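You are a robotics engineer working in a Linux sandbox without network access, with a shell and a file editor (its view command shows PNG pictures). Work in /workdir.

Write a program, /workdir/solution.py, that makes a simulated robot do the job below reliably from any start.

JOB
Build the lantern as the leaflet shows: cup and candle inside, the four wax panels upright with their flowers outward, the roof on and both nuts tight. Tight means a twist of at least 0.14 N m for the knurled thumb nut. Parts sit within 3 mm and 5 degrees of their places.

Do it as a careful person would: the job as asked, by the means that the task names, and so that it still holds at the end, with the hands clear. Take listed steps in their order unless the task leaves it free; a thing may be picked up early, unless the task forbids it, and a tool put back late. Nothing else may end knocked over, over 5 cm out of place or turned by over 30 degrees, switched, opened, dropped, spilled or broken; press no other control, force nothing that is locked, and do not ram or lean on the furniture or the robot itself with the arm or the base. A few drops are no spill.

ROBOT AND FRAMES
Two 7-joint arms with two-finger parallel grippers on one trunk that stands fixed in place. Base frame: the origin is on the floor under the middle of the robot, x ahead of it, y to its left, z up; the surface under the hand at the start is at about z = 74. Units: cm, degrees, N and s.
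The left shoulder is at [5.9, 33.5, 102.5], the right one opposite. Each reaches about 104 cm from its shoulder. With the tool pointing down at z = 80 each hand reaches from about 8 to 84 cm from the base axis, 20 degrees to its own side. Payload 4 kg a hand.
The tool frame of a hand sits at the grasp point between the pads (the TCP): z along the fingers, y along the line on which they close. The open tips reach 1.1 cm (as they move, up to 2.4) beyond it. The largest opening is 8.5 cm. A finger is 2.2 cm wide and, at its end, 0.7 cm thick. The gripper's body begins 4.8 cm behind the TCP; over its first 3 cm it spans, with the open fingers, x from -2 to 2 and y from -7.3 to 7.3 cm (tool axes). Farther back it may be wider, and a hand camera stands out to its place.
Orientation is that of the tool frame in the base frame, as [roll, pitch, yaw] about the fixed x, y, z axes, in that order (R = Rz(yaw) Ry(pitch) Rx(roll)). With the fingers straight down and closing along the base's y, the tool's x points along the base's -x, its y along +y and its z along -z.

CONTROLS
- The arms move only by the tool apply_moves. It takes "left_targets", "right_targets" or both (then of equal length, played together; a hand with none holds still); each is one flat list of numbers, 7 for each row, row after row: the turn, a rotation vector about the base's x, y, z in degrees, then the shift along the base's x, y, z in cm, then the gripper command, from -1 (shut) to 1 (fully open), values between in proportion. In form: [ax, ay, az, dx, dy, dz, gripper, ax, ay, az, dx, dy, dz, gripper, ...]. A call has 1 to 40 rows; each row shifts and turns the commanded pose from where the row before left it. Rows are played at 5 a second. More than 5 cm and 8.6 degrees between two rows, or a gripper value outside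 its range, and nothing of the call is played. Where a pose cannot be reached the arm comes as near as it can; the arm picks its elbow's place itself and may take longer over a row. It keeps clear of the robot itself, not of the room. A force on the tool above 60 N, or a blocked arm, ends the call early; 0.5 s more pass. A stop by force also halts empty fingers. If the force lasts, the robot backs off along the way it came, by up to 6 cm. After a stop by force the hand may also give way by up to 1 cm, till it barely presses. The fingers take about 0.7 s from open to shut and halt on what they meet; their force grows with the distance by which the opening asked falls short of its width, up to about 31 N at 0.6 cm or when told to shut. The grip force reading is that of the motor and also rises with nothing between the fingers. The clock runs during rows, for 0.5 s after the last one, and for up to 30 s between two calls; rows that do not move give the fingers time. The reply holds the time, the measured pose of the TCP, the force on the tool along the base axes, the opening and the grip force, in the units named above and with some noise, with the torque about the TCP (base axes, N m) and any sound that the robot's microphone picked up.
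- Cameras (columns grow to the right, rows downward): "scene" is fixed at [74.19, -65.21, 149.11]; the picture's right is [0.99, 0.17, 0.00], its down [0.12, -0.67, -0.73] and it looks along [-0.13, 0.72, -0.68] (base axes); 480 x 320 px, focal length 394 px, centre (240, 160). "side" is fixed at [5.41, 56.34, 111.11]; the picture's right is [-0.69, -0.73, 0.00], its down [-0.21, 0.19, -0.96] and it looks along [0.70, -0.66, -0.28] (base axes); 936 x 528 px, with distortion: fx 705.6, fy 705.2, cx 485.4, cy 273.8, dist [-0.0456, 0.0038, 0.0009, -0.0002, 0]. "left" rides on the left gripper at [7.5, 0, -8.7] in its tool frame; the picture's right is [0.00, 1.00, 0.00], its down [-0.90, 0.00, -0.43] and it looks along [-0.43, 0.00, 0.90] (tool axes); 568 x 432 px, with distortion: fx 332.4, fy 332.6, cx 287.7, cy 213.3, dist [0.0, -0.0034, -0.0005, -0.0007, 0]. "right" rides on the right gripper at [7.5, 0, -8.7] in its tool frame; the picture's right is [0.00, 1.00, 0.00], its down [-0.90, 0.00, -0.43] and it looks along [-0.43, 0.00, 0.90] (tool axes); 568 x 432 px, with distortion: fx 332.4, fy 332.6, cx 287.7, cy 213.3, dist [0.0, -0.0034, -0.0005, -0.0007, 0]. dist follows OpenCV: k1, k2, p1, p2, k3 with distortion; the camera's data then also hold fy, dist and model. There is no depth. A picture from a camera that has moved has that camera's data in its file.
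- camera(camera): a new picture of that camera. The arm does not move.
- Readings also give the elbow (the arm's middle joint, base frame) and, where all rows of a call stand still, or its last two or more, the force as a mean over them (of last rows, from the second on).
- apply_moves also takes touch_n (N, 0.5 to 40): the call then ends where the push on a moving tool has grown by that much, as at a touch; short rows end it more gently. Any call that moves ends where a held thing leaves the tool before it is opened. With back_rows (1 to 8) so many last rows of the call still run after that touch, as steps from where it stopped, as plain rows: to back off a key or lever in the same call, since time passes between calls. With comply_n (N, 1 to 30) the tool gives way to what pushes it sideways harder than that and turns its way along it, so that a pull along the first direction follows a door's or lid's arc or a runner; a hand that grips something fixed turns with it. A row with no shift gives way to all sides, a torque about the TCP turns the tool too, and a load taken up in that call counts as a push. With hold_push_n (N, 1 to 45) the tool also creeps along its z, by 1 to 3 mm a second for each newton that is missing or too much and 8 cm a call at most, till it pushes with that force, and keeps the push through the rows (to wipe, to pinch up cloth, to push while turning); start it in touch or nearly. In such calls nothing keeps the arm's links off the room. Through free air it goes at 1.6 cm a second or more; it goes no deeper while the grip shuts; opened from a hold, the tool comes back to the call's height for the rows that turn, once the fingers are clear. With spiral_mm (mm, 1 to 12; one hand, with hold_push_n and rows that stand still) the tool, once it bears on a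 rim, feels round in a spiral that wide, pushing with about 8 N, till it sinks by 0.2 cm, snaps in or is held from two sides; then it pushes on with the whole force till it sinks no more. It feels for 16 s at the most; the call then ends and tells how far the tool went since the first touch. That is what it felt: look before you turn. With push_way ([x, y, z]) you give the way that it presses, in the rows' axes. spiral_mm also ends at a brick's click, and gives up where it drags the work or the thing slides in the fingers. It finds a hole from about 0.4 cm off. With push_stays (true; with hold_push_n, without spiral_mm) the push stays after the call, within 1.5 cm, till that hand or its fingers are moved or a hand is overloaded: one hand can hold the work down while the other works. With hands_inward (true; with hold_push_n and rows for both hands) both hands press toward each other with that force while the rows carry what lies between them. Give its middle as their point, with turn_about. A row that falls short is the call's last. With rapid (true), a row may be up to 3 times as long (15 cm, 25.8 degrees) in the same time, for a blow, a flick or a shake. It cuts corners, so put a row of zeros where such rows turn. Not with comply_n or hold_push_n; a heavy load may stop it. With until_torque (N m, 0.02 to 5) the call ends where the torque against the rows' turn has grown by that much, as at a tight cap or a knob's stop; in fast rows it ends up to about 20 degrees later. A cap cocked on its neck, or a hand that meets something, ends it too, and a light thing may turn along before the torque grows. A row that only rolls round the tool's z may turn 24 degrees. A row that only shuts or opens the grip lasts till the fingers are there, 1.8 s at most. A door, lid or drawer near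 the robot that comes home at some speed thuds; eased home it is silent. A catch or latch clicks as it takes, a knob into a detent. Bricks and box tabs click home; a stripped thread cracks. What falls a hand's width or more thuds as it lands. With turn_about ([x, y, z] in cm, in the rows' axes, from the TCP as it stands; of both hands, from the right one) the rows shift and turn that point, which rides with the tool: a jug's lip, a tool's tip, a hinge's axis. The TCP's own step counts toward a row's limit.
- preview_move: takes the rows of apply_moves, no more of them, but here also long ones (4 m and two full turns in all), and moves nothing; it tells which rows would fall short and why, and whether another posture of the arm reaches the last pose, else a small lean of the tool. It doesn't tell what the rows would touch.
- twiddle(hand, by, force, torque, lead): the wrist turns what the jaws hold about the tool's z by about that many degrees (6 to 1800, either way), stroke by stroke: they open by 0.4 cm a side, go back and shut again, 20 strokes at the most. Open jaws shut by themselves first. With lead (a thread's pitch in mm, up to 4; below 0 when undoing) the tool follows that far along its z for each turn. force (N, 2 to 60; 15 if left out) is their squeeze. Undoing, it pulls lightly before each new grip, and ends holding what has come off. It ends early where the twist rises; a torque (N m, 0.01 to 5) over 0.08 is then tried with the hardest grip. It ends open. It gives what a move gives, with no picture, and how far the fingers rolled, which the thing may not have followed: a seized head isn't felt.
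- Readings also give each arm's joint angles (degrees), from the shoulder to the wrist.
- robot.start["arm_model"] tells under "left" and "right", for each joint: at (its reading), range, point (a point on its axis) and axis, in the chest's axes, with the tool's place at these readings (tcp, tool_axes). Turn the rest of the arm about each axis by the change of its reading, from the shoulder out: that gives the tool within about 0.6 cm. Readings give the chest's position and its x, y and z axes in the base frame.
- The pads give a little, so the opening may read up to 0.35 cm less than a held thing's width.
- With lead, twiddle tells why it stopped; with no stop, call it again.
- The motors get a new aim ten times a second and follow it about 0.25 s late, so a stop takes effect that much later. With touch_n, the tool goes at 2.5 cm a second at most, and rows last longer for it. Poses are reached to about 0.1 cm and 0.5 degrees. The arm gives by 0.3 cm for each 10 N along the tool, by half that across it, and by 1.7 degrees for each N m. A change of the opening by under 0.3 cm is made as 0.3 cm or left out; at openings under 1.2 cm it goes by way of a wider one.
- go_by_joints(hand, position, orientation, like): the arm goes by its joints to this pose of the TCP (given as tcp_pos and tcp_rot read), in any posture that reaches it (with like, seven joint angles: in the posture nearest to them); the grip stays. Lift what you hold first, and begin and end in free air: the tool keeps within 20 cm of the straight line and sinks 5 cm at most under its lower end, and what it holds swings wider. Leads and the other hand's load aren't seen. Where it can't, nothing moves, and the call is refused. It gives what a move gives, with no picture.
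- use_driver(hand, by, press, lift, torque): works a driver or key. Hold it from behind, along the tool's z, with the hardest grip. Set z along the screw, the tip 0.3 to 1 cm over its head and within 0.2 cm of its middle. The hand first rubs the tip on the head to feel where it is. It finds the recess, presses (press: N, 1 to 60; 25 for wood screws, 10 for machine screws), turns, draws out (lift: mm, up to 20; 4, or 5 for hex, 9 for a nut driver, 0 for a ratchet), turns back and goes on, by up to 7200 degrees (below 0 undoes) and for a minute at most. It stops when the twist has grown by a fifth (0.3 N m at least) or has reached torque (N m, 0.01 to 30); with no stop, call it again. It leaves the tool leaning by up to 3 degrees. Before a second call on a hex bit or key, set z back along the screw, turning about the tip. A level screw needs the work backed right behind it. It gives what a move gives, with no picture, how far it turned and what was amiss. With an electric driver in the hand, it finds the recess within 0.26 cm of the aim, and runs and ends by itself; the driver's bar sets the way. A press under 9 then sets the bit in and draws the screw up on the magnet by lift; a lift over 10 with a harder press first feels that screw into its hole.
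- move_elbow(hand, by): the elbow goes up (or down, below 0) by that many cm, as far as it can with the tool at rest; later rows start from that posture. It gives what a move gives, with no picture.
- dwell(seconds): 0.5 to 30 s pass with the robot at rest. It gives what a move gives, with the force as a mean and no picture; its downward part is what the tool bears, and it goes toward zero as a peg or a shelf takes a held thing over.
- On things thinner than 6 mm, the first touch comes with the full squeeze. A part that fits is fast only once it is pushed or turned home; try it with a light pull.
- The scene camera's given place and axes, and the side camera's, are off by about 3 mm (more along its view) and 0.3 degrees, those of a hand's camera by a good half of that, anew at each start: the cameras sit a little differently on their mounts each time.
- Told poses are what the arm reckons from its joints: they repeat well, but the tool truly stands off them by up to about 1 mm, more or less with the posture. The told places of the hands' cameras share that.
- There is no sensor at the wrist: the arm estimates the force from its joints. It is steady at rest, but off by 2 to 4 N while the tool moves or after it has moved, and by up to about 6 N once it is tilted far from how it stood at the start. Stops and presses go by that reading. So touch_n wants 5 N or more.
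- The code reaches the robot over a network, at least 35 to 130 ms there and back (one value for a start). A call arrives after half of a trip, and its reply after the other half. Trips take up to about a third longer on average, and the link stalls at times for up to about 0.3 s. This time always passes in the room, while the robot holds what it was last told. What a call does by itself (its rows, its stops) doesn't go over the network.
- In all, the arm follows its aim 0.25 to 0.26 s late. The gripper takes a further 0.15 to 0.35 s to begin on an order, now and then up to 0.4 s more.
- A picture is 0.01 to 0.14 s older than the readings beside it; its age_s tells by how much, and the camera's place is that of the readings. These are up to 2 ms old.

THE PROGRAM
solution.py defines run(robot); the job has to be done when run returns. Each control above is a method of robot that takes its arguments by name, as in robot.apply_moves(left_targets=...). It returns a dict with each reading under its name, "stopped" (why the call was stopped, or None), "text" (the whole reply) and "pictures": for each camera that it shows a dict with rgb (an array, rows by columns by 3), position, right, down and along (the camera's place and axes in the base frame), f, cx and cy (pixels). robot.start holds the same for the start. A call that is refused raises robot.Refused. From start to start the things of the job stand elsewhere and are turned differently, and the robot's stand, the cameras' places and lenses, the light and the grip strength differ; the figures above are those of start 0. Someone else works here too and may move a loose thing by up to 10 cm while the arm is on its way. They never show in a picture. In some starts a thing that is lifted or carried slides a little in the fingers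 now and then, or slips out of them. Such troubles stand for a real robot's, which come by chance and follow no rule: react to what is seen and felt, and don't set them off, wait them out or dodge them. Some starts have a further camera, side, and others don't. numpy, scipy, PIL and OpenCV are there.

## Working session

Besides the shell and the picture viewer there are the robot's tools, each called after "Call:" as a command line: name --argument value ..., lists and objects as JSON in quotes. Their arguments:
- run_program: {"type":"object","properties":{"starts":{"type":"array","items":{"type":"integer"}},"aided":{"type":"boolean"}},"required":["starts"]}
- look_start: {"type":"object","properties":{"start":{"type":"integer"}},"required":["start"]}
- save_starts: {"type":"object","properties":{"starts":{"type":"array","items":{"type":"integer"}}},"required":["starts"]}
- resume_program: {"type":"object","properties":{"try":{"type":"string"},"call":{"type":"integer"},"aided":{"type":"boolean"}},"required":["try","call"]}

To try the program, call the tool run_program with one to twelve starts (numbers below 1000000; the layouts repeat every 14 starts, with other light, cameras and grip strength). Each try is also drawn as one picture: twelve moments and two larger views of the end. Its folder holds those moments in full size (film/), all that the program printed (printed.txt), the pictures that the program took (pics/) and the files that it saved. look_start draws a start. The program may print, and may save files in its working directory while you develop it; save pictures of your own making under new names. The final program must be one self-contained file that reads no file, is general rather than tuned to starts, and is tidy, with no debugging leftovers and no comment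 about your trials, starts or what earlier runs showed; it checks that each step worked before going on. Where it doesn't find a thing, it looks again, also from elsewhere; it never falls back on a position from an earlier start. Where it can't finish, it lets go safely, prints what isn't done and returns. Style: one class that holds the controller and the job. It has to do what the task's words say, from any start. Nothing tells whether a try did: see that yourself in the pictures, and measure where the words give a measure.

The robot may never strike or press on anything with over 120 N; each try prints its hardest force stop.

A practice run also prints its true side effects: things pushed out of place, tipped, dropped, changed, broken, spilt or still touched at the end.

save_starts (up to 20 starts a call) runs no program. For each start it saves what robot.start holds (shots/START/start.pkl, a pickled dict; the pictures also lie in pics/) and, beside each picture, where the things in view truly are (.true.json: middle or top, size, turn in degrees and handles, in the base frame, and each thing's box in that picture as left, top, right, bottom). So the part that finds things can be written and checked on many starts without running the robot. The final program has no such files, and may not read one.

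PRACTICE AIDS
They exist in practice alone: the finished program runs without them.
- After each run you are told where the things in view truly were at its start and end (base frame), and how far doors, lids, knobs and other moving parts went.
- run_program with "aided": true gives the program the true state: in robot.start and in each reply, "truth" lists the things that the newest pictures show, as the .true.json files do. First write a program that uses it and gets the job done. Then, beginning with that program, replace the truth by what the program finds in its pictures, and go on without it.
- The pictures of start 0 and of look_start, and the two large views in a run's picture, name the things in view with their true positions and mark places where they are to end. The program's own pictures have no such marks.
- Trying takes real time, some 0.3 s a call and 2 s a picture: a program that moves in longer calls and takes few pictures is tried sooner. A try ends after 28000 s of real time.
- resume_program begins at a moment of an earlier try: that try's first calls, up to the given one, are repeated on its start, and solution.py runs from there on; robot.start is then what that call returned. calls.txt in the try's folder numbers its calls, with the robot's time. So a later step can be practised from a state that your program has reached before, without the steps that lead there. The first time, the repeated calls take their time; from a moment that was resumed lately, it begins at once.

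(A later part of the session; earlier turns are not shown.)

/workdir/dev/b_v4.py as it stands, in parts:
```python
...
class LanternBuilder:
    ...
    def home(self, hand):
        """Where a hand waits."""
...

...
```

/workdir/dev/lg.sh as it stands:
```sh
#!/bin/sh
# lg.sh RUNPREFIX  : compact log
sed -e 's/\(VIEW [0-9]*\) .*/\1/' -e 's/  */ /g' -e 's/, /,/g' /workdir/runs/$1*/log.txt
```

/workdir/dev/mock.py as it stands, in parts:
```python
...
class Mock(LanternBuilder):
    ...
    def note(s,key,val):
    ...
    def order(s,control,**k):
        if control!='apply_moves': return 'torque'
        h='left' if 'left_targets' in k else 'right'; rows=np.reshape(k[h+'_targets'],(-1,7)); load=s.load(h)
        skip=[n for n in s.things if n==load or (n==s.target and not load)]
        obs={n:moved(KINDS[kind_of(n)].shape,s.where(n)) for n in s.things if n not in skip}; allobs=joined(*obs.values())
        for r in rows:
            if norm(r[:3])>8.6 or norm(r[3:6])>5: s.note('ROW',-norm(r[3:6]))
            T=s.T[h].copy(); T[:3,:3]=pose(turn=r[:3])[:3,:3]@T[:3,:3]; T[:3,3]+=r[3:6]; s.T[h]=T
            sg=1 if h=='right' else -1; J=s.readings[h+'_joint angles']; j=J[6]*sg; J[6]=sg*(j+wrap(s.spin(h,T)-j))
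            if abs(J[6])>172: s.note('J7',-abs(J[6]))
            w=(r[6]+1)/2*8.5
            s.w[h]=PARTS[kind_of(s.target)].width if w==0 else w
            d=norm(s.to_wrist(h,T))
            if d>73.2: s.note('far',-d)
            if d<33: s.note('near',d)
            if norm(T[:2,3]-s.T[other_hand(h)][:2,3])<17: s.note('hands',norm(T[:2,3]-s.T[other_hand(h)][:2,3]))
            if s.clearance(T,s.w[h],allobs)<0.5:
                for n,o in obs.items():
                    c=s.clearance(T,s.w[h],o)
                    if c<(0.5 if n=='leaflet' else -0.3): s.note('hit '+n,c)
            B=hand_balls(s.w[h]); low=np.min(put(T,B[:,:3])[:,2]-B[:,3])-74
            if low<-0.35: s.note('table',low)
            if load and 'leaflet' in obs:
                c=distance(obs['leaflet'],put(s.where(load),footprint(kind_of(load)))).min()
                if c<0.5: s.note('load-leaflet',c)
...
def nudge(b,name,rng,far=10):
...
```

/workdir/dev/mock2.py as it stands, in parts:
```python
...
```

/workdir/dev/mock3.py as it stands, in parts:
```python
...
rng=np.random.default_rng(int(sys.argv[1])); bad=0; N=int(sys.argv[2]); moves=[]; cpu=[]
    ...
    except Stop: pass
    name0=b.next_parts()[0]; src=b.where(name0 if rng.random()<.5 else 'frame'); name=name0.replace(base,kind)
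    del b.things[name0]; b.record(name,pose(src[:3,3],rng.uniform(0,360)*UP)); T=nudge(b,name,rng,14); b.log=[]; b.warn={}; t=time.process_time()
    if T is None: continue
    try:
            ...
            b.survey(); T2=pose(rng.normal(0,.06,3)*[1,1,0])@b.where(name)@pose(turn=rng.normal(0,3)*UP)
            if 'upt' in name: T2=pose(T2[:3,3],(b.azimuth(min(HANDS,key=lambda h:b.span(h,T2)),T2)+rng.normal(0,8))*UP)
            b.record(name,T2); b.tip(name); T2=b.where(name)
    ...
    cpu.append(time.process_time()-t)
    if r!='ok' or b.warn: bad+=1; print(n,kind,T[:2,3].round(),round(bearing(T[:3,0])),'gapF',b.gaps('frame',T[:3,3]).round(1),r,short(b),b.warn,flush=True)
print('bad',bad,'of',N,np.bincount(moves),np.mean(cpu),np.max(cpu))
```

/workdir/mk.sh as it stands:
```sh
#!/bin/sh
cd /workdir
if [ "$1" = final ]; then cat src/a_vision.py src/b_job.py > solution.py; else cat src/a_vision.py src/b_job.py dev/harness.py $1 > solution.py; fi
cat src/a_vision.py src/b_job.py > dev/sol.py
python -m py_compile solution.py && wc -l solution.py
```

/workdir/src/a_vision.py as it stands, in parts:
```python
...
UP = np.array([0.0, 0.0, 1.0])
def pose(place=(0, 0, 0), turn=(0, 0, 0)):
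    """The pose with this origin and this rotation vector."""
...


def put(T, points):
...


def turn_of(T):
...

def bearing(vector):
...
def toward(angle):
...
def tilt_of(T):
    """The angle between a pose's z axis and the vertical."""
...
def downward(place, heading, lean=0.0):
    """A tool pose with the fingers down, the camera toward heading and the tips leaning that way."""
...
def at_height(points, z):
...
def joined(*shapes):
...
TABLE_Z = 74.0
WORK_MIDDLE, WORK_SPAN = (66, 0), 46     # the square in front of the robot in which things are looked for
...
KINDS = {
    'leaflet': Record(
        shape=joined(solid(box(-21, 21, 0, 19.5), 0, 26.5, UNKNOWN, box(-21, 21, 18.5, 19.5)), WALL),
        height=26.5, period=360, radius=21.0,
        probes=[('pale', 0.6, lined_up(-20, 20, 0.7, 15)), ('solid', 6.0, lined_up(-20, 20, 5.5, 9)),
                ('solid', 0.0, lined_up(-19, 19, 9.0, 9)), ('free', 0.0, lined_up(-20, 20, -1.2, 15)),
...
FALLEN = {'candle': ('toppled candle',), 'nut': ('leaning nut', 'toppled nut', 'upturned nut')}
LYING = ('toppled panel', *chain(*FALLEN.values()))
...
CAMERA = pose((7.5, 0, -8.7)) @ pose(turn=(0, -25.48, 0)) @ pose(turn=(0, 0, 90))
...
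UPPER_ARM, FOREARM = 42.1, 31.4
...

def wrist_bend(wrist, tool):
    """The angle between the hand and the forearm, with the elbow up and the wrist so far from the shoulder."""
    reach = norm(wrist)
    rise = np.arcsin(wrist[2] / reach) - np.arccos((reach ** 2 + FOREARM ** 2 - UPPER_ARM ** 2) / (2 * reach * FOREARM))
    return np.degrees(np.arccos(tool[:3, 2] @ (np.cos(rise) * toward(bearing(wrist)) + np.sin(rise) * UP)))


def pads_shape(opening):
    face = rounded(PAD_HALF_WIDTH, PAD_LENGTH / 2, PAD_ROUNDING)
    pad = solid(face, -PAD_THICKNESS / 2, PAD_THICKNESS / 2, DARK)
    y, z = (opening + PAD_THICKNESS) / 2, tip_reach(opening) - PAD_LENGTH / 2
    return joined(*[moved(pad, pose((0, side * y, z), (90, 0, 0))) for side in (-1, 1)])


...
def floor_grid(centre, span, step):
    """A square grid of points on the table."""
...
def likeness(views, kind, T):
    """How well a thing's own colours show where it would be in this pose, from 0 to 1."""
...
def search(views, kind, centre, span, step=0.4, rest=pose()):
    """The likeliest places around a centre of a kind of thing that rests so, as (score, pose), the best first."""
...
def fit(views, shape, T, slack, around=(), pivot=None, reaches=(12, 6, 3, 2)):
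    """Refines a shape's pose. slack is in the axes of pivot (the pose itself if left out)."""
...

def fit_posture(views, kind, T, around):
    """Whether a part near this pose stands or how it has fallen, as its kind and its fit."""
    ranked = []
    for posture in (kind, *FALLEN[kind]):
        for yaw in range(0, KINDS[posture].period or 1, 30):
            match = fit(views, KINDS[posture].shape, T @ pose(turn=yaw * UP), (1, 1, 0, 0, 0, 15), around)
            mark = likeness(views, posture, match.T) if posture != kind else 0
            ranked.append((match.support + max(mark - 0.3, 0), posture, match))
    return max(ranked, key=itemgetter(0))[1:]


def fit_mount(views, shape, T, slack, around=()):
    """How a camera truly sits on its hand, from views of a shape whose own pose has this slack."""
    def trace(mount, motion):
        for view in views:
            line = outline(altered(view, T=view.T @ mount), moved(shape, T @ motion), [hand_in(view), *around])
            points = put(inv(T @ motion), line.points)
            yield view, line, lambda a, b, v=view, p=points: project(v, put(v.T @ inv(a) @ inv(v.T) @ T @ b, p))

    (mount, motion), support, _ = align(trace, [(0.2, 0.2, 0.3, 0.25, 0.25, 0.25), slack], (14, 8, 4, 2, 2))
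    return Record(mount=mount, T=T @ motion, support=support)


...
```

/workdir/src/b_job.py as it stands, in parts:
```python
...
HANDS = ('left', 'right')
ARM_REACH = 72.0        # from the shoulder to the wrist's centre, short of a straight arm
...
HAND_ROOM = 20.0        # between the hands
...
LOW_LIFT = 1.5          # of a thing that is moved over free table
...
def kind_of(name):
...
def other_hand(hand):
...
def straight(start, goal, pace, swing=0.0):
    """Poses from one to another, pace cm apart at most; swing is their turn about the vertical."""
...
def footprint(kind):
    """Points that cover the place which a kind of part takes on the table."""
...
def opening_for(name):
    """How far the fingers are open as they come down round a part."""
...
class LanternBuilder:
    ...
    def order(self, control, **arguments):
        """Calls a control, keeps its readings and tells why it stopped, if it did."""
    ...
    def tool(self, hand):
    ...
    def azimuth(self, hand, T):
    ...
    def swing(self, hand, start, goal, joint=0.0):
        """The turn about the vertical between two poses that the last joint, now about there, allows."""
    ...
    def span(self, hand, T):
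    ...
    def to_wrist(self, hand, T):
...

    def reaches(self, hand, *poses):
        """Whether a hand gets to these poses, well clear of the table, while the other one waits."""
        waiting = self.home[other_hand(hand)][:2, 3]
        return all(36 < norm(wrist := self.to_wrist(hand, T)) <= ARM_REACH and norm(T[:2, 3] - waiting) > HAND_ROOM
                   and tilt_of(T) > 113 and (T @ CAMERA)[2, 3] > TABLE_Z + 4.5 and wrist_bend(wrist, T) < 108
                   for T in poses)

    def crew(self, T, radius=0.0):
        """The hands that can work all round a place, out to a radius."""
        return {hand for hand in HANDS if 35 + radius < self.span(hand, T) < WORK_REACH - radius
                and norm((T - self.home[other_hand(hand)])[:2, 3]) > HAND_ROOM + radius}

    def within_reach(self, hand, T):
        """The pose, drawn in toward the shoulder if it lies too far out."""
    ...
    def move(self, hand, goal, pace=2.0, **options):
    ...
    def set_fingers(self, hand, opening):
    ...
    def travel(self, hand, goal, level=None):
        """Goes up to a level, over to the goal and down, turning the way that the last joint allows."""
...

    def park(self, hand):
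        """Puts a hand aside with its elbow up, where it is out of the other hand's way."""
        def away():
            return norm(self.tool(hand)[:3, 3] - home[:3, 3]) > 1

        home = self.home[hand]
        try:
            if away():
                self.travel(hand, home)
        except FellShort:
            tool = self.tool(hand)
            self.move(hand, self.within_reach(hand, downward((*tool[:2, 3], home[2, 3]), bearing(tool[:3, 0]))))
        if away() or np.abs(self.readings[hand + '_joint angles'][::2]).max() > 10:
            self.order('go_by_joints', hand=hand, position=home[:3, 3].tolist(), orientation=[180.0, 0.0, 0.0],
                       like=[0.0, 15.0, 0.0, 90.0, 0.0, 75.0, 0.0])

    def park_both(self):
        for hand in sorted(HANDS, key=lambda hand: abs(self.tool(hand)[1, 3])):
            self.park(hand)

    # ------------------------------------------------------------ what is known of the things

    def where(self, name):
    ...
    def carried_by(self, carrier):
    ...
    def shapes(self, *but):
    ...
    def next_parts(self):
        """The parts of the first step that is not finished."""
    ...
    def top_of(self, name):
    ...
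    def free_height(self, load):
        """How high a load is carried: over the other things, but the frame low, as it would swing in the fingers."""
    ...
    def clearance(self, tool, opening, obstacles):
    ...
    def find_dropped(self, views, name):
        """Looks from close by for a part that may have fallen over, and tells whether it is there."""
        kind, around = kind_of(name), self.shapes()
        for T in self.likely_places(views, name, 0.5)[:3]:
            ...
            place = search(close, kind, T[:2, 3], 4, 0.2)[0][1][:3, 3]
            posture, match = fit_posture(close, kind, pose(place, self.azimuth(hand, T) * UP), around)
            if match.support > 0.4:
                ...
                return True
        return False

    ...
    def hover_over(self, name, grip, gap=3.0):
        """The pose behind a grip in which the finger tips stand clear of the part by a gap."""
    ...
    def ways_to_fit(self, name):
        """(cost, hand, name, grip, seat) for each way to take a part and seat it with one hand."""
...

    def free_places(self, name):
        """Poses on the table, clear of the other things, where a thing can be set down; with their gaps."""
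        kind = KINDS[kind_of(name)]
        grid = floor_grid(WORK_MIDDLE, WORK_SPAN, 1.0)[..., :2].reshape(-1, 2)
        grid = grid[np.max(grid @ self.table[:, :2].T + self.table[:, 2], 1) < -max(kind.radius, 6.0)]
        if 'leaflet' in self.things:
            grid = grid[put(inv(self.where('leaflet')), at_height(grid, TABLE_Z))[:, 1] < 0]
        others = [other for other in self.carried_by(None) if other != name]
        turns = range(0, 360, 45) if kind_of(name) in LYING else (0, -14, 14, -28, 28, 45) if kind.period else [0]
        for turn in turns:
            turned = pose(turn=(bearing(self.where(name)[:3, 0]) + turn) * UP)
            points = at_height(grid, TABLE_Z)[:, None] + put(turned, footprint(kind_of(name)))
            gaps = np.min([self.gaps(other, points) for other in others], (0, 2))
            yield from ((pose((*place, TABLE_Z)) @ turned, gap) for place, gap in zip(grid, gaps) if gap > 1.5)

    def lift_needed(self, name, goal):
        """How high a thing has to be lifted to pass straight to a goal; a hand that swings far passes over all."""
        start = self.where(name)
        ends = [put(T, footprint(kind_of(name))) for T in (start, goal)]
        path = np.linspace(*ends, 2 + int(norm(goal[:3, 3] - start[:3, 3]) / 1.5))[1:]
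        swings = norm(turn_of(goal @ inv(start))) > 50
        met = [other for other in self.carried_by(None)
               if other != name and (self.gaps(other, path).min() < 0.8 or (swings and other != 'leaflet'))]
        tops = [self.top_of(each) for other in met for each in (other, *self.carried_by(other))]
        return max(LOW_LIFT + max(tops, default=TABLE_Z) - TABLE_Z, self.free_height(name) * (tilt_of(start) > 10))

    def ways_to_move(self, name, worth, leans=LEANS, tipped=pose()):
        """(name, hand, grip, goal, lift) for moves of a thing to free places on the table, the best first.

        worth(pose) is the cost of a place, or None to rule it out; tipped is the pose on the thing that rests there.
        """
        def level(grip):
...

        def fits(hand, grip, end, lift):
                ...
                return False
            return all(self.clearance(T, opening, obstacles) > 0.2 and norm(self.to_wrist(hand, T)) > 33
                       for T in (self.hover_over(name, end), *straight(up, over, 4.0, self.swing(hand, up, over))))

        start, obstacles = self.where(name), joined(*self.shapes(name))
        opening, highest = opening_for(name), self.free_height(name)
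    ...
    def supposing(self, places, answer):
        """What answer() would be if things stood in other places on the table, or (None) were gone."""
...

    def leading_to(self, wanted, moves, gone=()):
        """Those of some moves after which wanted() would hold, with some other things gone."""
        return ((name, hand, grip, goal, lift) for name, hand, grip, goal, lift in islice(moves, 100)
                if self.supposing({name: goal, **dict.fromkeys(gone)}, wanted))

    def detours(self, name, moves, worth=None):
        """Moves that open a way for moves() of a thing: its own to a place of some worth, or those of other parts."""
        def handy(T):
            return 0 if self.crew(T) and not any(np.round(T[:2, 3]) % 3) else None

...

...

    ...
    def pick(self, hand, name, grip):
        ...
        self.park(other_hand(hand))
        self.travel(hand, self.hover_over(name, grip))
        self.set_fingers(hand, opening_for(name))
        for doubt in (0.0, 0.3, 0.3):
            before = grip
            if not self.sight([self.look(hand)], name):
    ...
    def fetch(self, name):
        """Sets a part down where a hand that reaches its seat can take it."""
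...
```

```bash
cd /workdir && python - <<'E'
p='src/a_vision.py'; s=open(p).read()
old=s[s.index("def wrist_bend("):s.index("def pads_shape(opening):")]
new='''def wrist_bend(wrist, tool):
    """The angle between the hand and the forearm, with the elbow up and the wrist so far from the shoulder."""
    reach = norm(wrist)
    droop = np.arccos(min((reach ** 2 + FOREARM ** 2 - UPPER_ARM ** 2) / (2 * reach * FOREARM), 1.0))
    rise = np.arcsin(wrist[2] / reach) - droop
    return np.degrees(np.arccos(tool[:3, 2] @ (np.cos(rise) * toward(bearing(wrist)) + np.sin(rise) * UP)))


'''
s=s.replace(old,new)
old=s[s.index("def fit_posture("):s.index("def fit_mount(")]
new='''def fit_posture(views, kind, place, around):
    """Whether a part near this place stands or how it has fallen, as its kind and its fit."""
    ranked = []
    for posture in (kind, *FALLEN[kind]):
        shape, period = KINDS[posture].shape, KINDS[posture].period
        for yaw in range(0, period or 1, 30):
            match = fit(views, shape, pose(place, yaw * UP), (1, 1, 0, 0, 0, 15 * (period > 0)), around)
            mark = likeness(views, posture, match.T) if posture != kind else 0
            ranked.append((match.support + max(mark - 0.3, 0), posture, match))
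    return max(ranked, key=itemgetter(0))[1:]


'''
s=s.replace(old,new)
open(p,'w').write(s)
p='src/b_job.py'; s=open(p).read()
s=s.replace("posture, match = fit_posture(close, kind, pose(place, self.azimuth(hand, T) * UP), around)","posture, match = fit_posture(close, kind, place, around)")
old=s[s.index("    def reaches(self, hand, *poses):"):s.index("    def crew(self")]
new='''    def reaches(self, hand, *poses, leeway=0.0):
        """Whether a hand gets to these poses, well clear of the table, while the other one waits."""
        def possible(T):
            wrist = self.to_wrist(hand, T)
            return (36 - leeway < norm(wrist) <= ARM_REACH + leeway and tilt_of(T) > 113
                    and (T @ CAMERA)[2, 3] > TABLE_Z + 4.5 and wrist_bend(wrist, T) < 108 + leeway
                    and all(norm(place[:2] - waiting) > HAND_ROOM - leeway for place in (T[:, 3], shoulder + wrist)))

        shoulder, waiting = self.shoulder[hand], self.home[other_hand(hand)][:2, 3]
        return all(map(possible, poses))

'''
s=s.replace(old,new)
old=s[s.index("            return all(self.clearance(T, opening, obstacles) > 0.2 and norm"):s.index("        start, obstacles = self.where(name), joined(*self.shapes(name))")]
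new='''            return all(self.reaches(hand, T, leeway=3.0) and self.clearance(T, opening, obstacles) > 0.2
                       for T in (self.hover_over(name, end), *straight(up, over, 4.0, self.swing(hand, up, over))))

'''
s=s.replace(old,new)
s=s.replace('''        turns = range(0, 360, 45) if kind_of(name) in LYING else (0, -14, 14, -28, 28, 45) if kind.period else [0]
        for turn in turns:
''','''        turns = range(0, 360, 45) if kind_of(name) in LYING else (0, -14, 14, -28, 28, 45)
        for turn in turns if kind.period else [0]:
''')
old=s[s.index("    def leading_to(self"):s.index("    def detours(self")]
new='''    def leading_to(self, wanted, moves, gone=()):
        """Those of some moves after which wanted() would hold even if they end a bit off, with some things gone."""
        for name, hand, grip, goal, lift in islice(moves, 100):
            ends = [goal @ pose((0.15 * way, 0.15 * way, 0), 4 * way * (kind_of(name) in LYING) * UP) for way in (1, -1)]
            if all(self.supposing({name: T, **dict.fromkeys(gone)}, wanted) for T in ends):
                yield name, hand, grip, goal, lift

'''
s=s.replace(old,new)
open(p,'w').write(s)
p='dev/mock3.py'; s=open(p).read()
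s=s.replace("T2=pose(T2[:3,3],(b.azimuth(min(HANDS,key=lambda h:b.span(h,T2)),T2)+rng.normal(0,8))*UP)","T2=pose(T2[:3,3])")
s=s.replace("src=b.where(name0 if rng.random()<.5 else 'frame')","src=b.where(name0)").replace("T=nudge(b,name,rng,14)","T=nudge(b,name,rng,7)")
s=s.replace("    name0=b.next_parts()[0];","    name0=b.next_parts()[0]\n    if rng.random()<.5 and not any(b.ways_to_fit(name0)): b.fetch(name0)\n    pass;")
open(p,'w').write(s)
p='dev/mock.py'; s=open(p).read()
s=s.replace("            if s.clearance(T,s.w[h],allobs)<0.5:","""            if wrist_bend(s.to_wrist(h,T),T)>114: s.note('bend',-wrist_bend(s.to_wrist(h,T),T))
            if norm((s.to_wrist(h,T)+s.shoulder[h]-s.T[other_hand(h)][:3,3])[:2])<16: s.note('wrists',norm((s.to_wrist(h,T)+s.shoulder[h]-s.T[other_hand(h)][:3,3])[:2]))
            if s.clearance(T,s.w[h],allobs)<0.5:""")
open(p,'w').write(s)
E
awk 'length>120' src/*.py; ./mk.sh dev/exp_tip.py; cd dev; (timeout 560 python mock3.py 1 70 | cut -c1-260 > /tmp/m3.txt) & timeout 250 python mock.py | cut -c1-30,200-330;  timeout 300 python mock2.py 1 56 | cut -c1-250; wait; cat /tmp/m3.txt
```

```text
            ends = [goal @ pose((0.15 * way, 0.15 * way, 0), 4 * way * (kind_of(name) in LYING) * UP) for way in (1, -1)]
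1760 solution.py
0 ok 2.4 frame:l ->[61  7]l2 c
1 ok 2.4 frame:l ->[58  0]l2 c
2 ok 2.1 cup:l s0 candle:r s0 
3 ok 2.3 frame:r ->[59  0]l2 c
4 ok 2.4 frame:l ->[63 10]l2 c
5 ok 1.2 cup:r ->[ 70 -16]l2 c
6 ok 1.0 cup:r s0 candle:r s0 
7 ok 1.9 frame:l ->[66 13]l2 c
8 ok 1.9 frame:l ->[58  1]l2 c
9 ok 2.5 frame:r ->[44 -7]l2 c
10 ok 1.5 frame:l ->[65 12]l2 
11 ok 1.3 frame:l ->[61  4]l2 
12 ok 1.8 frame:l ->[61  4]l2 
13 ok 1.2 cup:r ->[67 -7]l2 cu
bad 0 of 56
6 upturned nut [ 52. -20.] -126 gapF 16.1 loop upturned n1:r ->[ 62 -17]l2 upturned n1:r ->[ 62 -17]l2 upturned n1:r ->[ 62 -17]l2 upturned n1:r ->[ 62 -17]l2 upturned n1:r ->[ 62 -17]l2 {}
7 upturned nut [73. 27.] 124 gapF 8.7 there is no way to put the upturned nut 1 where it is needed  {}
6 upturned nut [ 54. -19.] 106 gapF 14.5 loop upturned n1:r ->[ 62 -17]l2 upturned n1:r ->[ 62 -17]l2 upturned n1:r ->[ 62 -17]l2 upturned n1:r ->[ 62 -17]l2 upturned n1:r ->[ 62 -17]l2 {}
```

```bash
cd /workdir && python - <<'E'
p='src/b_job.py'; s=open(p).read()
old=s[s.index("    def leading_to(self"):s.index("    def detours(self")]
new='''    def leading_to(self, wanted, moves, gone=()):
        """Those of some moves after which wanted() would hold even if they end a bit off, with some things gone."""
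        for name, hand, grip, goal, lift in islice(moves, 100):
            stray = pose((0.15, 0.15, 0), 4 * (KINDS[kind_of(name)].period > 0) * UP)
            ends = goal, goal @ stray, goal @ inv(stray)
            if all(self.supposing({name: T, **dict.fromkeys(gone)}, wanted) for T in ends):
                yield name, hand, grip, goal, lift

'''
s=s.replace(old,new)
open(p,'w').write(s)
p='dev/mock3.py'; s=open(p).read()
s=s.replace("if r!='ok' or b.warn: bad+=1; print(","bad+=r!='ok'\n    if r!='ok' or b.warn or cpu[-1]>20: print(round(cpu[-1]),")
open(p,'w').write(s)
E
./mk.sh dev/exp_tip.py; cd dev; (timeout 560 python mock3.py 1 42 | cut -c1-260 > /tmp/m3.txt) & timeout 560 python mock3.py 2 42 | cut -c1-260; wait; cat /tmp/m3.txt
```

```text
1761 solution.py
250 1 upturned nut [ 80. -22.] -82 gapF 25.6 there is no way to put the upturned nut 1 where it is needed  {}
23 2 leaning nut [55. 24.] 161 gapF 15.1 ok leaning n1:l ->[56 16]l15 leaning n1:l ->[56 19]l15 {}
32 3 toppled nut [38. -1.] 160 gapF 13.1 ok toppled n1:l ->[ 54 -13]l15 toppled n1:r ->[ 51 -14]l15 {}
35 3 toppled nut [31.  9.] 159 gapF 21.9 ok toppled n1:r ->[ 56 -12]l15 toppled n1:r ->[ 52 -15]l15 {}
36 5 leaning nut [ 61. -21.] 131 gapF 8.4 ok leaning n1:r ->[ 67 -21]l15 leaning n1:r ->[ 66 -21]l15 {}
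162 6 upturned nut [ 52. -20.] -126 gapF 16.1 there is no way to put the upturned nut 1 where it is needed  {}
2 7 toppled nut [96.  6.] 78 gapF 22.6 there is no way to put the toppled nut 1 where it is needed  {}
214 8 upturned nut [68. 18.] -60 gapF 12.6 there is no way to put the upturned nut 1 where it is needed  {}
70 9 upturned nut [65. -7.] -77 gapF 13.5 ok upturned n1:r ->[ 49 -21]l15 toppled n1:r ->[ 63 -25]l2 toppled n1:r ->[ 63 -26]l15 {}
```

```bash
cd /workdir && python - <<'E'
p='src/b_job.py'; s=open(p).read()
old=s[s.index("    def free_places(self"):s.index("    def ways_to_move(self")]
new='''    def free_places(self, name):
        """Poses on the table, clear of the other things, where a thing can be set down; with their gaps."""
        kind = KINDS[kind_of(name)]
        step, turns = 1.0, (0, -14, 14, -28, 28, 45) if kind.period else [0]
        if kind_of(name) in LYING:
            step, turns = 3.0, range(0, 360, 30)
        grid = floor_grid(WORK_MIDDLE, WORK_SPAN, step)[..., :2].reshape(-1, 2)
        grid = grid[np.max(grid @ self.table[:, :2].T + self.table[:, 2], 1) < -max(kind.radius, 6.0)]
        if 'leaflet' in self.things:
            grid = grid[put(inv(self.where('leaflet')), at_height(grid, TABLE_Z))[:, 1] < 0]
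        others = [other for other in self.carried_by(None) if other != name]
        for turn in turns:
            turned = pose(turn=(bearing(self.where(name)[:3, 0]) + turn) * UP)
            points = at_height(grid, TABLE_Z)[:, None] + put(turned, footprint(kind_of(name)))
            gaps = np.min([self.gaps(other, points) for other in others], (0, 2))
            yield from ((pose((*place, TABLE_Z)) @ turned, gap) for place, gap in zip(grid, gaps) if gap > 1.5)

    def lift_needed(self, name, goal):
        """How high a thing has to be lifted to pass straight to a goal; a hand that swings far needs more room."""
        start = self.where(name)
        if tilt_of(start) > 10:
            return self.free_height(name)
        ends = [put(T, footprint(kind_of(name))) for T in (start, goal)]
        path = np.linspace(*ends, 2 + int(norm(goal[:3, 3] - start[:3, 3]) / 1.5))[1:]
        swings = norm(turn_of(goal @ inv(start))) > 50
        met = [other for other in self.carried_by(None)
               if other != name and self.gaps(other, path).min() < (8.0 if swings and other != 'leaflet' else 0.8)]
        tops = [self.top_of(each) - TABLE_Z for other in met for each in (other, *self.carried_by(other))]
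        return LOW_LIFT + max([2.0 * swings, *tops])

'''
s=s.replace(old,new)
open(p,'w').write(s)
E
./mk.sh dev/exp_tip.py; cd dev; (timeout 560 python mock3.py 1 42 | cut -c1-260 > /tmp/m3.txt) & timeout 560 python mock3.py 2 42 | cut -c1-260; wait; cat /tmp/m3.txt
```

```text
1765 solution.py
4 2 upturned nut [55. 27.] -122 gapF 18.2 ok upturned n1:l ->[53 27]l4 toppled n1:l ->[57 18]l2 toppled n1:l ->[58 18]l4 {'bend@survey/park_both.park.travel': -115.3}
0 5 toppled candle [73. -8.] -160 gapF 8.6 there is no way to put the toppled candle where it is needed  {}
3 11 upturned nut [51. -9.] 22 gapF 9.9 ok upturned n1:r ->[50 -9]l4 toppled n1:r ->[ 57 -15]l2 toppled n1:r ->[ 56 -15]l4 {'bend@survey/park_both.park.travel': -122.8}
8 3 upturned nut [39.  1.] -46 gapF 11.9 ok upturned n1:r ->[42  3]l4 upturned n1:r ->[38  3]l4 toppled n1:l ->[39 12]l4 toppled n1:r ->[35  9]l4 {'bend@survey/park_both.park.travel': -120.9}
bad 1 of 42 [ 0  5 22 13  1] 2.6833799572380936 8.118957084999991
3 6 upturned nut [ 52. -20.] -126 gapF 16.1 ok upturned n1:r ->[ 57 -15]l2 upturned n1:r ->[ 56 -15]l4 toppled n1:r ->[ 56 -14]l4 {'bend@survey/park_both.park.travel': -115.2}
1 0 upturned nut [56. -9.] 39 gapF 9.9 ok upturned n1:r ->[56 -9]l4 toppled n1:r ->[53 -9]l4 {'bend@survey/park_both.park.travel': -115.8}
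3 11 upturned nut [51. -8.] -57 gapF 9.6 ok upturned n1:r ->[50 -9]l4 toppled n1:r ->[ 60 -12]l2 toppled n1:l ->[55 -9]l15 {'bend@survey/park_both.park.travel': -122.8}
1 6 upturned nut [ 58. -16.] -21 gapF 10.8 ok upturned n1:r ->[ 56 -15]l4 toppled n1:r ->[ 56 -14]l4 {'bend@survey/park_both.park.travel': -115.2}
bad 0 of 42 [ 0  6 27  9] 2.558423852071427 7.679128509000009
```

```bash
cd /workdir; cd dev; timeout 250 python mock.py | cut -c1-12,190-330 | grep -v "^[0-9]* ok [0-9. a-z:]*$" 
```

```text
(no output)
```

Call:
run_program --starts '[2,6,9,13]' --aided true

```text
start 2: the program ran to its end; ended at 639 s after 271 calls; force stops 0; side effects: none; picture: runs/036_start2/film.png
truly, at the start (base frame, cm): lantern frame middle [56.0, 0.9, 79.0], turned 135.0 degrees; candle cup middle [62.3, 18.0, 75.1], turned 93.0 degrees; votive candle middle [54.0, -15.1, 76.7], turned 150.0 degrees; flower wax panel middle [39.8, 2.4, 78.2], turned -39.0 degrees; flower wax panel middle [42.8, 6.2, 78.2], turned -39.0 degrees; flower wax panel middle [45.8, 9.9, 78.2], turned -39.0 degrees; flower wax panel middle [48.8, 13.7, 78.2], turned -39.0 degrees; lantern roof middle [70.8, -4.2, 76.3], turned -139.0 degrees; knurled thumb nut middle [59.5, 26.9, 74.8], turned 136.0 degrees; knurled thumb nut middle [65.1, 5.2, 74.8], turned 59.0 degrees; slotted panel block middle [44.3, 8.0, 75.0], turned -39.0 degrees
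truly, at the end (base frame, cm): lantern frame middle [56.0, 0.9, 79.0], turned 135.0 degrees; candle cup middle [62.3, 18.0, 75.1], turned 93.0 degrees; votive candle middle [78.0, 5.9, 76.7], turned -158.0 degrees; flower wax panel middle [39.8, 2.4, 78.2], turned -39.0 degrees; flower wax panel middle [42.8, 6.2, 78.2], turned -39.0 degrees; flower wax panel middle [45.8, 9.9, 78.2], turned -39.0 degrees; flower wax panel middle [48.8, 13.7, 78.2], turned -39.0 degrees; lantern roof middle [70.8, -4.2, 76.3], turned -139.0 degrees; knurled thumb nut middle [68.9, 14.9, 74.8], turned -78.0 degrees; knurled thumb nut middle [65.1, 5.2, 74.8], turned 59.0 degrees; lantern leaflet middle [89.9, 16.9, 87.3], turned -41.0 degrees; slotted panel block middle [44.3, 8.0, 75.0], turned -39.0 degrees
lay ['nut 1', 'toppled nut 2']
up ['nut 1', 'toppled nut 2']
up ['nut 1', 'nut 2']
lay ['candle']
lay ['toppled candle']
up ['toppled candle']
up ['candle']

start 6: the program ran to its end; ended at 1055 s after 450 calls; force stops 0; side effects: none; picture: runs/036_start6/film.png
truly, at the start (base frame, cm): lantern frame middle [59.8, 3.0, 79.0], turned -142.0 degrees; candle cup middle [70.6, -33.9, 75.1], turned 144.0 degrees; votive candle middle [55.1, -9.6, 76.7], turned 21.0 degrees; flower wax panel middle [46.4, 7.8, 78.2], turned -37.0 degrees; flower wax panel middle [49.3, 11.7, 78.2], turned -37.0 degrees; flower wax panel middle [52.2, 15.5, 78.2], turned -37.0 degrees; flower wax panel middle [55.0, 19.4, 78.2], turned -37.0 degrees; lantern roof middle [74.1, -11.3, 76.3], turned -90.0 degrees; knurled thumb nut middle [52.6, -15.1, 74.8], turned -120.0 degrees; knurled thumb nut middle [66.5, -23.7, 74.8], turned -75.0 degrees; slotted panel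 block middle [50.7, 13.6, 75.0], turned -37.0 degrees; lantern leaflet middle [78.9, 19.3, 87.3], turned -45.0 degrees
truly, at the end (base frame, cm): lantern frame middle [59.8, 3.0, 79.0], turned -142.0 degrees; candle cup middle [70.6, -33.9, 75.1], turned 144.0 degrees; votive candle middle [42.0, -3.1, 76.7], turned -48.0 degrees; flower wax panel middle [46.4, 7.8, 78.2], turned -37.0 degrees; flower wax panel middle [49.3, 11.7, 78.2], turned -37.0 degrees; flower wax panel middle [52.2, 15.5, 78.2], turned -37.0 degrees; flower wax panel middle [55.0, 19.4, 78.2], turned -37.0 degrees; lantern roof middle [74.1, -11.3, 76.3], turned -90.0 degrees; knurled thumb nut middle [59.9, -21.0, 74.8], turned -77.0 degrees; knurled thumb nut middle [66.5, -23.7, 74.8], turned -75.0 degrees; slotted panel block middle [50.7, 13.6, 75.0], turned -37.0 degrees; lantern leaflet middle [78.9, 19.3, 87.3], turned -45.0 degrees
lay ['nut 1', 'nut 2']
lay ['nut 1', 'toppled nut 2']
up ['nut 1', 'toppled nut 2']
up ['nut 1', 'nut 2']
lay ['toppled candle']
up ['toppled candle']
up ['candle']

start 9: the program ran to its end; ended at 683 s after 310 calls; force stops 0; side effects: none; picture: runs/036_start9/film.png
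truly, at the start (base frame, cm): lantern frame middle [61.0, -22.5, 79.0], turned -133.0 degrees; candle cup middle [59.9, -6.6, 75.1], turned 62.0 degrees; votive candle middle [63.1, 6.4, 76.7], turned 1.0 degrees; flower wax panel middle [39.1, 11.1, 78.2], turned -73.0 degrees; flower wax panel middle [43.7, 12.5, 78.2], turned -73.0 degrees; flower wax panel middle [48.3, 13.8, 78.2], turned -73.0 degrees; flower wax panel middle [52.9, 15.2, 78.2], turned -73.0 degrees; lantern roof middle [74.9, -14.1, 76.3], turned -110.0 degrees; knurled thumb nut middle [64.9, -0.5, 74.8], turned 128.0 degrees; knurled thumb nut middle [54.4, -3.7, 74.8], turned 168.0 degrees; slotted panel block middle [46.0, 13.2, 75.0], turned -73.0 degrees; lantern leaflet middle [80.1, 18.0, 87.3], turned -39.0 degrees
truly, at the end (base frame, cm): lantern frame middle [44.3, -6.8, 79.0], turned -146.0 degrees; candle cup middle [59.9, -6.6, 75.1], turned 62.0 degrees; votive candle middle [63.1, -15.1, 76.7], turned -161.0 degrees; flower wax panel middle [39.1, 11.1, 78.2], turned -73.0 degrees; flower wax panel middle [43.7, 12.5, 78.2], turned -73.0 degrees; flower wax panel middle [48.3, 13.8, 78.2], turned -73.0 degrees; flower wax panel middle [52.9, 15.2, 78.2], turned -73.0 degrees; lantern roof middle [74.9, -14.1, 76.3], turned -110.0 degrees; knurled thumb nut middle [57.0, -21.0, 74.8], turned -42.0 degrees; knurled thumb nut middle [67.0, -22.1, 74.8], turned 170.0 degrees; slotted panel block middle [46.0, 13.2, 75.0], turned -73.0 degrees; lantern leaflet middle [80.1, 18.0, 87.3], turned -39.0 degrees
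lay trouble the fake is no longer where it was
lay ['nut 1', 'nut 2']
lay ['nut 1', 'nut 2']
lay ['nut 1', 'toppled nut 2']
up ['nut 1', 'toppled nut 2']
up ['nut 1', 'nut 2']
lay ['toppled candle']
up ['toppled candle']
up ['candle']

start 13: the program ran to its end; ended at 374 s after 158 calls; force stops 0; side effects: none; picture: runs/036_start13/film.png
truly, at the start (base frame, cm): lantern frame middle [56.1, -13.9, 79.0], turned 39.0 degrees; candle cup middle [72.4, -7.3, 75.1], turned 3.0 degrees; votive candle middle [61.3, -1.6, 76.7], turned 10.0 degrees; flower wax panel middle [40.0, 3.4, 78.2], turned -56.0 degrees; flower wax panel middle [44.0, 6.0, 78.2], turned -56.0 degrees; flower wax panel middle [48.0, 8.7, 78.2], turned -56.0 degrees; flower wax panel middle [52.0, 11.4, 78.2], turned -56.0 degrees; lantern roof middle [74.1, -21.6, 76.3], turned 131.0 degrees; knurled thumb nut middle [70.9, 12.7, 74.8], turned -162.0 degrees; knurled thumb nut middle [48.6, 25.9, 74.8], turned 2.0 degrees; slotted panel block middle [46.0, 7.4, 75.0], turned -56.0 degrees
truly, at the end (base frame, cm): lantern frame middle [56.1, -13.9, 79.0], turned 39.0 degrees; candle cup middle [72.4, -7.3, 75.1], turned 3.0 degrees; votive candle middle [61.3, -1.6, 76.7], turned 10.0 degrees; flower wax panel middle [40.0, 3.4, 78.2], turned -56.0 degrees; flower wax panel middle [44.0, 6.0, 78.2], turned -56.0 degrees; flower wax panel middle [48.0, 8.7, 78.2], turned -56.0 degrees; flower wax panel middle [52.0, 11.4, 78.2], turned -56.0 degrees; lantern roof middle [74.1, -21.6, 76.3], turned 131.0 degrees; knurled thumb nut middle [70.9, 12.7, 74.8], turned -162.0 degrees; knurled thumb nut middle [60.0, 21.0, 74.8], turned -164.0 degrees; slotted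 panel block middle [46.0, 7.4, 75.0], turned -56.0 degrees; lantern leaflet middle [83.0, 24.7, 87.3], turned -51.0 degrees
lay ['nut 1', 'nut 2']
lay ['nut 1', 'toppled nut 2']
up ['nut 1', 'toppled nut 2']

  File "solution.py", line 752, in order
    reply = getattr(self.robot, control)(**arguments)
  File "solution.py", line 1665, in g
    r = f(**k); _N[0] += 1
           ~~~~~~~~~~~~^^
Refused: it found no way there; nothing moved
```

```bash
cd /workdir && dev/lg.sh 036_start13 | grep -v "fit " | grep -B30 "Traceback" | cut -c1-330; grep -o "leaflet\[[^]]*\]y[-0-9]*" runs/036_start13/log.txt | uniq -c; tail -3 runs/036_start13/calls.txt | cut -c1-300
```

```text
 POSTURE toppled nut sup 0.78 <[60.04 21.08 74. ] y-58.9 t0.0>
 < find_dropped True
 flowers side -1 0.00 area 423
 flowers side 1 0.00 area 0
 flowers side -1 0.00 area 577
 flowers side 1 0.00 area 0
 flowers side -1 0.00 area 456
 flowers side 1 0.00 area 0
 flowers side -1 0.00 area 498
 flowers side 1 0.00 area 0
 > tip toppled nut 2
 > shift toppled nut 2 fn fn
 > pick left toppled nut 2 <[59.23 22.41 76.34] y-58.9 t55.0>
 #143 apply l n34 t349.9 p[57.13,25.72,79.16] r[-179.5,-55.0,-59.3] F[2.6,0.0,1.2] w8.52 g0.1 J3,7 22.9,-16.7 
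 #144 apply l n1 t351.6 p[57.13,25.72,79.17] r[-179.5,-54.9,-59.3] F[2.5,0.0,1.3] w3.48 g0.2 J3,7 22.9,-16.7 
 #145 VIEW 46
 #146 apply l n2 t352.8 p[57.9,24.75,78.27] r[-179.6,-55.0,-59.8] F[2.3,1.0,1.3] w3.48 g0.0 J3,7 22.0,-17.0 
 #147 VIEW 47
 #148 apply l n6 t354.9 p[58.93,22.92,76.72] r[179.4,-54.8,-59.1] F[1.0,2.1,1.2] w3.48 g0.1 J3,7 20.4,-17.8 
 #149 apply l n1 t355.9 p[59.12,22.7,76.58] r[179.5,-54.8,-59.6] F[0.5,1.6,1.4] w3.48 g0.0 J3,7 20.3,-18.0 
 #150 apply l n1 t356.7 p[59.33,22.37,76.32] r[179.5,-54.8,-59.6] F[2.2,1.6,0.7] w3.48 g0.0 J3,7 20.0,-18.0 
 #151 apply l n1 t358.0 p[59.33,22.37,76.3] r[179.5,-54.8,-59.6] F[2.3,1.8,0.9] w2.04 g41.6 J3,7 19.9,-18.0 
 > set_down left <[59.98 22.03 74.85] y-88.9 t90.0> 3.50
 #152 apply l n19 t362.4 p[60.02,19.71,79.91] r[-179.4,34.9,-88.7] F[-0.8,0.4,-0.5] w2.04 g41.8 J3,7 61.5,-98.7 L<[59.99 22. 78.38] y-30.2 t89.7>
 #153 apply l n12 t365.5 p[60.06,19.71,76.6] r[-180.0,35.3,-89.0] F[-3.4,0.8,10.0] w2.04 g41.6 J3,7 60.7,-99.6 L<[60.02 22.01 75.08] y91.0 t89.9>
 > let_go left toppled nut 2
 #154 apply l n1 t367.2 p[60.05,19.72,76.61] r[179.9,35.2,-89.1] F[-0.9,0.6,0.5] w3.64 g0.1 J3,7 60.7,-99.4 
 #155 apply l n6 t369.0 p[60.19,16.9,79.99] r[179.9,35.1,-88.6] F[0.2,0.3,-0.5] w3.64 g0.1 J3,7 61.9,-101.4 
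 > survey
 #156 apply l n22 t374.1 p[46.65,33.54,104.06] r[179.9,0.3,-0.2] F[0.3,0.5,-0.1] w3.64 g0.2 J3,7 95.8,-135.8 
Traceback (most recent call last):
155 369.0 s apply_moves
156 374.1 s apply_moves
157 374.4 s camera
```

```bash
cd /workdir && awk '/leaflet\[83.0/{print NR; exit}' runs/036_start13/log.txt; awk '/leaflet\[82.6/{n=NR} END{print n}' runs/036_start13/log.txt;  dev/lg.sh 036_start13 | grep -v "fit \|flowers" | awk '/> tip fake/{c++} c==2' | head -40 | cut -c1-230; python - <<'E'
import re
L=open('/workdir/runs/036_start13/log.txt').read().split('\n')
for l in L:
    m=re.search(r'#(\d+) VIEW.*leaflet(\[[^]]*\])',l)
    if m: print(m.group(1),m.group(2)[1:5],end='; ')
E
```

```text
148
132
 > tip fake
 > shift fake fn fn
 > pick left fake <[65.25 23.29 76.58] y-60.0 t55.0>
 #67 apply l n34 t164.7 p[63.52,26.14,79.07] r[-179.7,-54.9,-60.1] F[-0.3,-0.4,4.2] w8.52 g0.0 J3,7 -31.5,-37.5 
 #68 apply l n1 t166.3 p[63.53,26.2,78.95] r[-179.9,-54.9,-59.8] F[1.6,1.2,1.8] w3.67 g0.0 J3,7 -31.4,-37.5 
 #69 VIEW 22
 #70 apply l n2 t167.6 p[64.1,25.31,78.14] r[179.9,-55.3,-60.1] F[0.6,2.3,1.5] w3.67 g0.1 J3,7 -31.6,-36.9 
 #71 VIEW 23
 #72 apply l n4 t169.2 p[64.89,23.92,77.11] r[-179.9,-54.9,-60.3] F[1.8,1.7,1.7] w3.67 g0.1 J3,7 -32.0,-36.2 
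 #73 apply l n1 t170.1 p[65.04,23.62,76.77] r[-179.9,-54.9,-60.3] F[1.8,1.5,2.1] w3.67 g0.1 J3,7 -32.2,-35.7 
 #74 apply l n1 t171.0 p[65.18,23.41,76.6] r[180.0,-54.9,-60.2] F[2.2,1.8,0.8] w3.67 g0.0 J3,7 -32.3,-35.7 
 #75 apply l n1 t172.4 p[65.28,23.43,76.64] r[-179.9,-54.9,-60.2] F[1.7,1.5,1.1] w2.08 g41.9 J3,7 -32.1,-35.9 
 > set_down left <[53.15 26. 75.03] y90.0 t90.0> 3.50
 #76 apply l n23 t177.7 p[55.71,26.06,80.09] r[-179.5,35.3,0.4] F[-0.8,-1.2,-1.3] w2.08 g41.8 J3,7 44.3,-168.1 L<[53.06 26.07 78.5 ] y90.2 t89.8>
 #77 apply l n12 t180.7 p[55.84,26.02,76.71] r[179.8,35.3,0.2] F[-1.1,-0.5,6.8] w2.08 g42.1 J3,7 44.0,-168.0 L<[53.19 26. 75.12] y90.4 t89.8>
 > let_go left fake
 #78 apply l n1 t182.7 p[55.84,26.03,76.7] r[179.8,35.3,0.2] F[0.4,-0.6,-1.2] w3.67 g0.0 J3,7 44.0,-168.0 
 #79 apply l n6 t184.5 p[58.25,26.01,79.77] r[180.0,34.8,0.3] F[-1.6,-0.4,-1.9] w3.67 g0.1 J3,7 44.2,-171.7 
 > survey
 #80 apply l n12 t186.0 p[58.09,26.07,87.36] r[180.0,34.7,0.3] F[-0.1,0.5,-1.8] w3.67 g0.0 J3,7 34.0,-175.7 
 TEXT left hand out of reach,approached as far as the arm can: row 4 (row 4: joint 6,7 at its end (1 is at the shoulder); short by 1.2 cm and 0.0 degrees)
 #81 apply l n9 t188.6 p[58.05,26.05,103.97] r[-180.0,-0.2,0.0] F[0.3,1.1,-1.0] w3.67 g0.0 J3,7 63.9,-161.9 
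 #82 go_by l n0 t198.5 p[46.83,33.5,103.95] r[180.0,-0.2,0.3] F[-0.9,0.6,1.6] w3.67 g0.1 J3,7 3.0,1.4 
 #83 apply l n1 t200.2 p[46.79,33.49,104.0] r[-180.0,-0.1,-0.2] F[-0.9,-0.7,0.6] w8.52 g0.0 J3,7 2.9,1.8 
 #84 apply l n9 t202.6 p[51.83,13.89,106.02] r[179.9,-11.8,-22.6] F[0.0,0.9,-0.1] w8.52 g0.1 J3,7 -9.7,-2.9 
 #85 VIEW 24
 #86 apply l n9 t205.3 p[72.34,11.9,106.0] r[-179.8,-25.1,-18.4] F[0.4,0.1,0.8] w8.52 g0.2 J3,7 -6.6,-1.9 
 #87 VIEW 25
 #88 apply l n13 t208.7 p[46.72,33.45,104.0] r[-179.9,0.0,0.1] F[0.7,0.5,0.0] w8.52 g0.1 J3,7 -0.9,0.4 
 #89 apply r n9 t211.2 p[54.13,-14.04,106.03] r[179.8,-12.0,21.7] F[0.3,0.7,-0.4] w8.52 g0.1 J3,7 -10.2,-3.2 
 #90 VIEW 26
 #91 apply r n11 t214.1 p[79.38,-13.93,106.08] r[180.0,-24.9,15.2] F[0.6,1.0,-0.5] w8.52 g0.1 J3,7 -5.9,-0.9 
 #92 VIEW 27
 > find_dropped 4 recs nut 1
 #93 apply r n14 t219.6 p[46.95,-33.48,103.95] r[-179.8,-0.1,-0.2] F[0.2,0.4,-0.2] w8.52 g0.0 J3,7 -2.5,0.2 
 #94 apply l n21 t224.5 p[70.81,12.78,91.05] r[179.9,0.1,-137.5] F[0.6,0.7,-0.6] w8.52 g0.1 J3,7 -26.3,112.9 
 #95 VIEW 28
 #96 apply l n18 t228.9 p[70.85,12.77,91.06] r[179.8,0.0,-17.7] F[0.7,0.2,-0.3] w8.52 g0.1 J3,7 -8.3,-1.7 
 #97 VIEW 29
 #98 apply l n19 t233.6 p[70.84,12.79,91.03] r[180.0,-0.1,102.4] F[-0.4,0.4,-0.4] w8.52 g0.0 J3,7 10.5,-116.6 
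5 82.6; 7 82.6; 10 82.6; 12 82.6; 23 82.6; 25 82.6; 27 82.6; 32 82.6; 34 82.6; 46 82.6; 48 82.6; 51 82.6; 53 82.6; 56 82.6; 58 82.6; 60 82.6; 62 82.6; 64 82.6; 66 82.6; 69 83.0; 71 83.0; 85 83.0; 87 83.0; 90 83.0; 92 83.0; 95 83.0; 97 83.0; 99 83.0; 101 83.0; 103 83.0; 105 83.0; 108 83.0; 110 83.0; 122 83.0; 124 83.0; 127 83.0; 129 83.0; 132 83.0; 134 83.0; 136 83.0; 138 83.0; 140 83.0; 142 83.0; 145 83.0; 147 83.0; 
```

```bash
cd /workdir && cat > solution.py <<'E'
def run(robot):
    def show(tag, r): print(tag, r['left_joint angles'], r['left_tcp_pos'], r['left_elbow'], r.get('stopped'), r.get('clock'))
    show('start', robot.start)
    like=[0.0, 15.0, 0.0, 90.0, 0.0, 75.0, 0.0]
    def go(tag, p, **k):
        try: show(tag, robot.go_by_joints(hand='left', position=p, orientation=[180.0, 0.0, 0.0], **k)); return True
        except robot.Refused as e: print(tag, 'refused', e)
    show('elbow', robot.move_elbow(hand='left', by=40.0))
    go('like', [46.9, 33.5, 104.0], like=like)
E
```

```text
(no output)
```

Call:
resume_program --try "036_start13" --call 156

```text
start 13: the program ran to its end; ended at 392 s after 2 calls; force stops 0; side effects: none; picture: runs/037_start13/film.png
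truly, at the start (base frame, cm): lantern frame middle [56.1, -13.9, 79.0], turned 39.0 degrees; candle cup middle [72.4, -7.3, 75.1], turned 3.0 degrees; votive candle middle [61.3, -1.6, 76.7], turned 10.0 degrees; flower wax panel middle [40.0, 3.4, 78.2], turned -56.0 degrees; flower wax panel middle [44.0, 6.0, 78.2], turned -56.0 degrees; flower wax panel middle [48.0, 8.7, 78.2], turned -56.0 degrees; flower wax panel middle [52.0, 11.4, 78.2], turned -56.0 degrees; lantern roof middle [74.1, -21.6, 76.3], turned 131.0 degrees; knurled thumb nut middle [70.9, 12.7, 74.8], turned -162.0 degrees; knurled thumb nut middle [48.6, 25.9, 74.8], turned 2.0 degrees; slotted panel block middle [46.0, 7.4, 75.0], turned -56.0 degrees
truly, at the end (base frame, cm): lantern frame middle [56.1, -13.9, 79.0], turned 39.0 degrees; candle cup middle [72.4, -7.3, 75.1], turned 3.0 degrees; votive candle middle [61.3, -1.6, 76.7], turned 10.0 degrees; flower wax panel middle [40.0, 3.4, 78.2], turned -56.0 degrees; flower wax panel middle [44.0, 6.0, 78.2], turned -56.0 degrees; flower wax panel middle [48.0, 8.7, 78.2], turned -56.0 degrees; flower wax panel middle [52.0, 11.4, 78.2], turned -56.0 degrees; lantern roof middle [74.1, -21.6, 76.3], turned 131.0 degrees; knurled thumb nut middle [70.9, 12.7, 74.8], turned -162.0 degrees; knurled thumb nut middle [60.0, 21.0, 74.8], turned -164.0 degrees; slotted panel block middle [46.0, 7.4, 75.0], turned -56.0 degrees; lantern leaflet middle [83.0, 24.7, 87.3], turned -51.0 degrees
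start [52.0, 39.9, 95.8, 92.4, 140.5, -92.2, -135.8] [46.66, 33.56, 104.06] [23.9, 12.1, 134.42] None 374.1
elbow [21.8, 15.1, 29.8, 91.6, 172.2, -75.7, -170.6] [46.66, 33.56, 104.06] [16.72, 29.4, 142.99] None 377.1
like [-0.4, 14.4, 0.7, 90.8, -0.2, 74.6, 1.2] [46.9, 33.53, 104.0] [16.51, 33.6, 143.2] None 391.6
```

```bash
cd /workdir && python - <<'E'
p='src/b_job.py'; s=open(p).read()
old=s[s.index("    def park(self, hand):"):s.index("    def park_both(self):")]
new='''    def park(self, hand):
        """Puts a hand aside with its elbow up, where it is out of the other hand's way."""
        def away():
            return norm(self.tool(hand)[:3, 3] - home[:3, 3]) > 1

        home = self.home[hand]
        try:
            if away():
                self.travel(hand, home)
        except FellShort:       # a hand that leans back has to straighten in order to rise
            tool = self.tool(hand)
            self.move(hand, self.within_reach(hand, downward((*tool[:2, 3], home[2, 3]), bearing(tool[:3, 0]))))
        for _ in range(2):
            try:
                if away() or np.abs(self.readings[hand + '_joint angles'][::2]).max() > 10:
                    self.order('go_by_joints', hand=hand, position=home[:3, 3].tolist(),
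                               orientation=[180.0, 0.0, 0.0], like=[0.0, 15.0, 0.0, 90.0, 0.0, 75.0, 0.0])
                return
            except self.robot.Refused:
                self.order('move_elbow', hand=hand, by=40.0)

'''
s=s.replace(old,new)
s=s.replace('''        self.travel(hand, self.hover_over(name, grip))
        self.set_fingers(hand, opening_for(name))
''','''        self.set_fingers(hand, opening_for(name))
        self.travel(hand, self.hover_over(name, grip))
''')
open(p,'w').write(s)
E
./mk.sh; cd dev; timeout 250 python mock.py | cut -c1-12,190-330 | grep -v "^[0-9]* ok [0-9. a-z:]*$"; timeout 300 python mock2.py 3 56 | cut -c1-250
```

```text
1735 solution.py
bad 0 of 56
```

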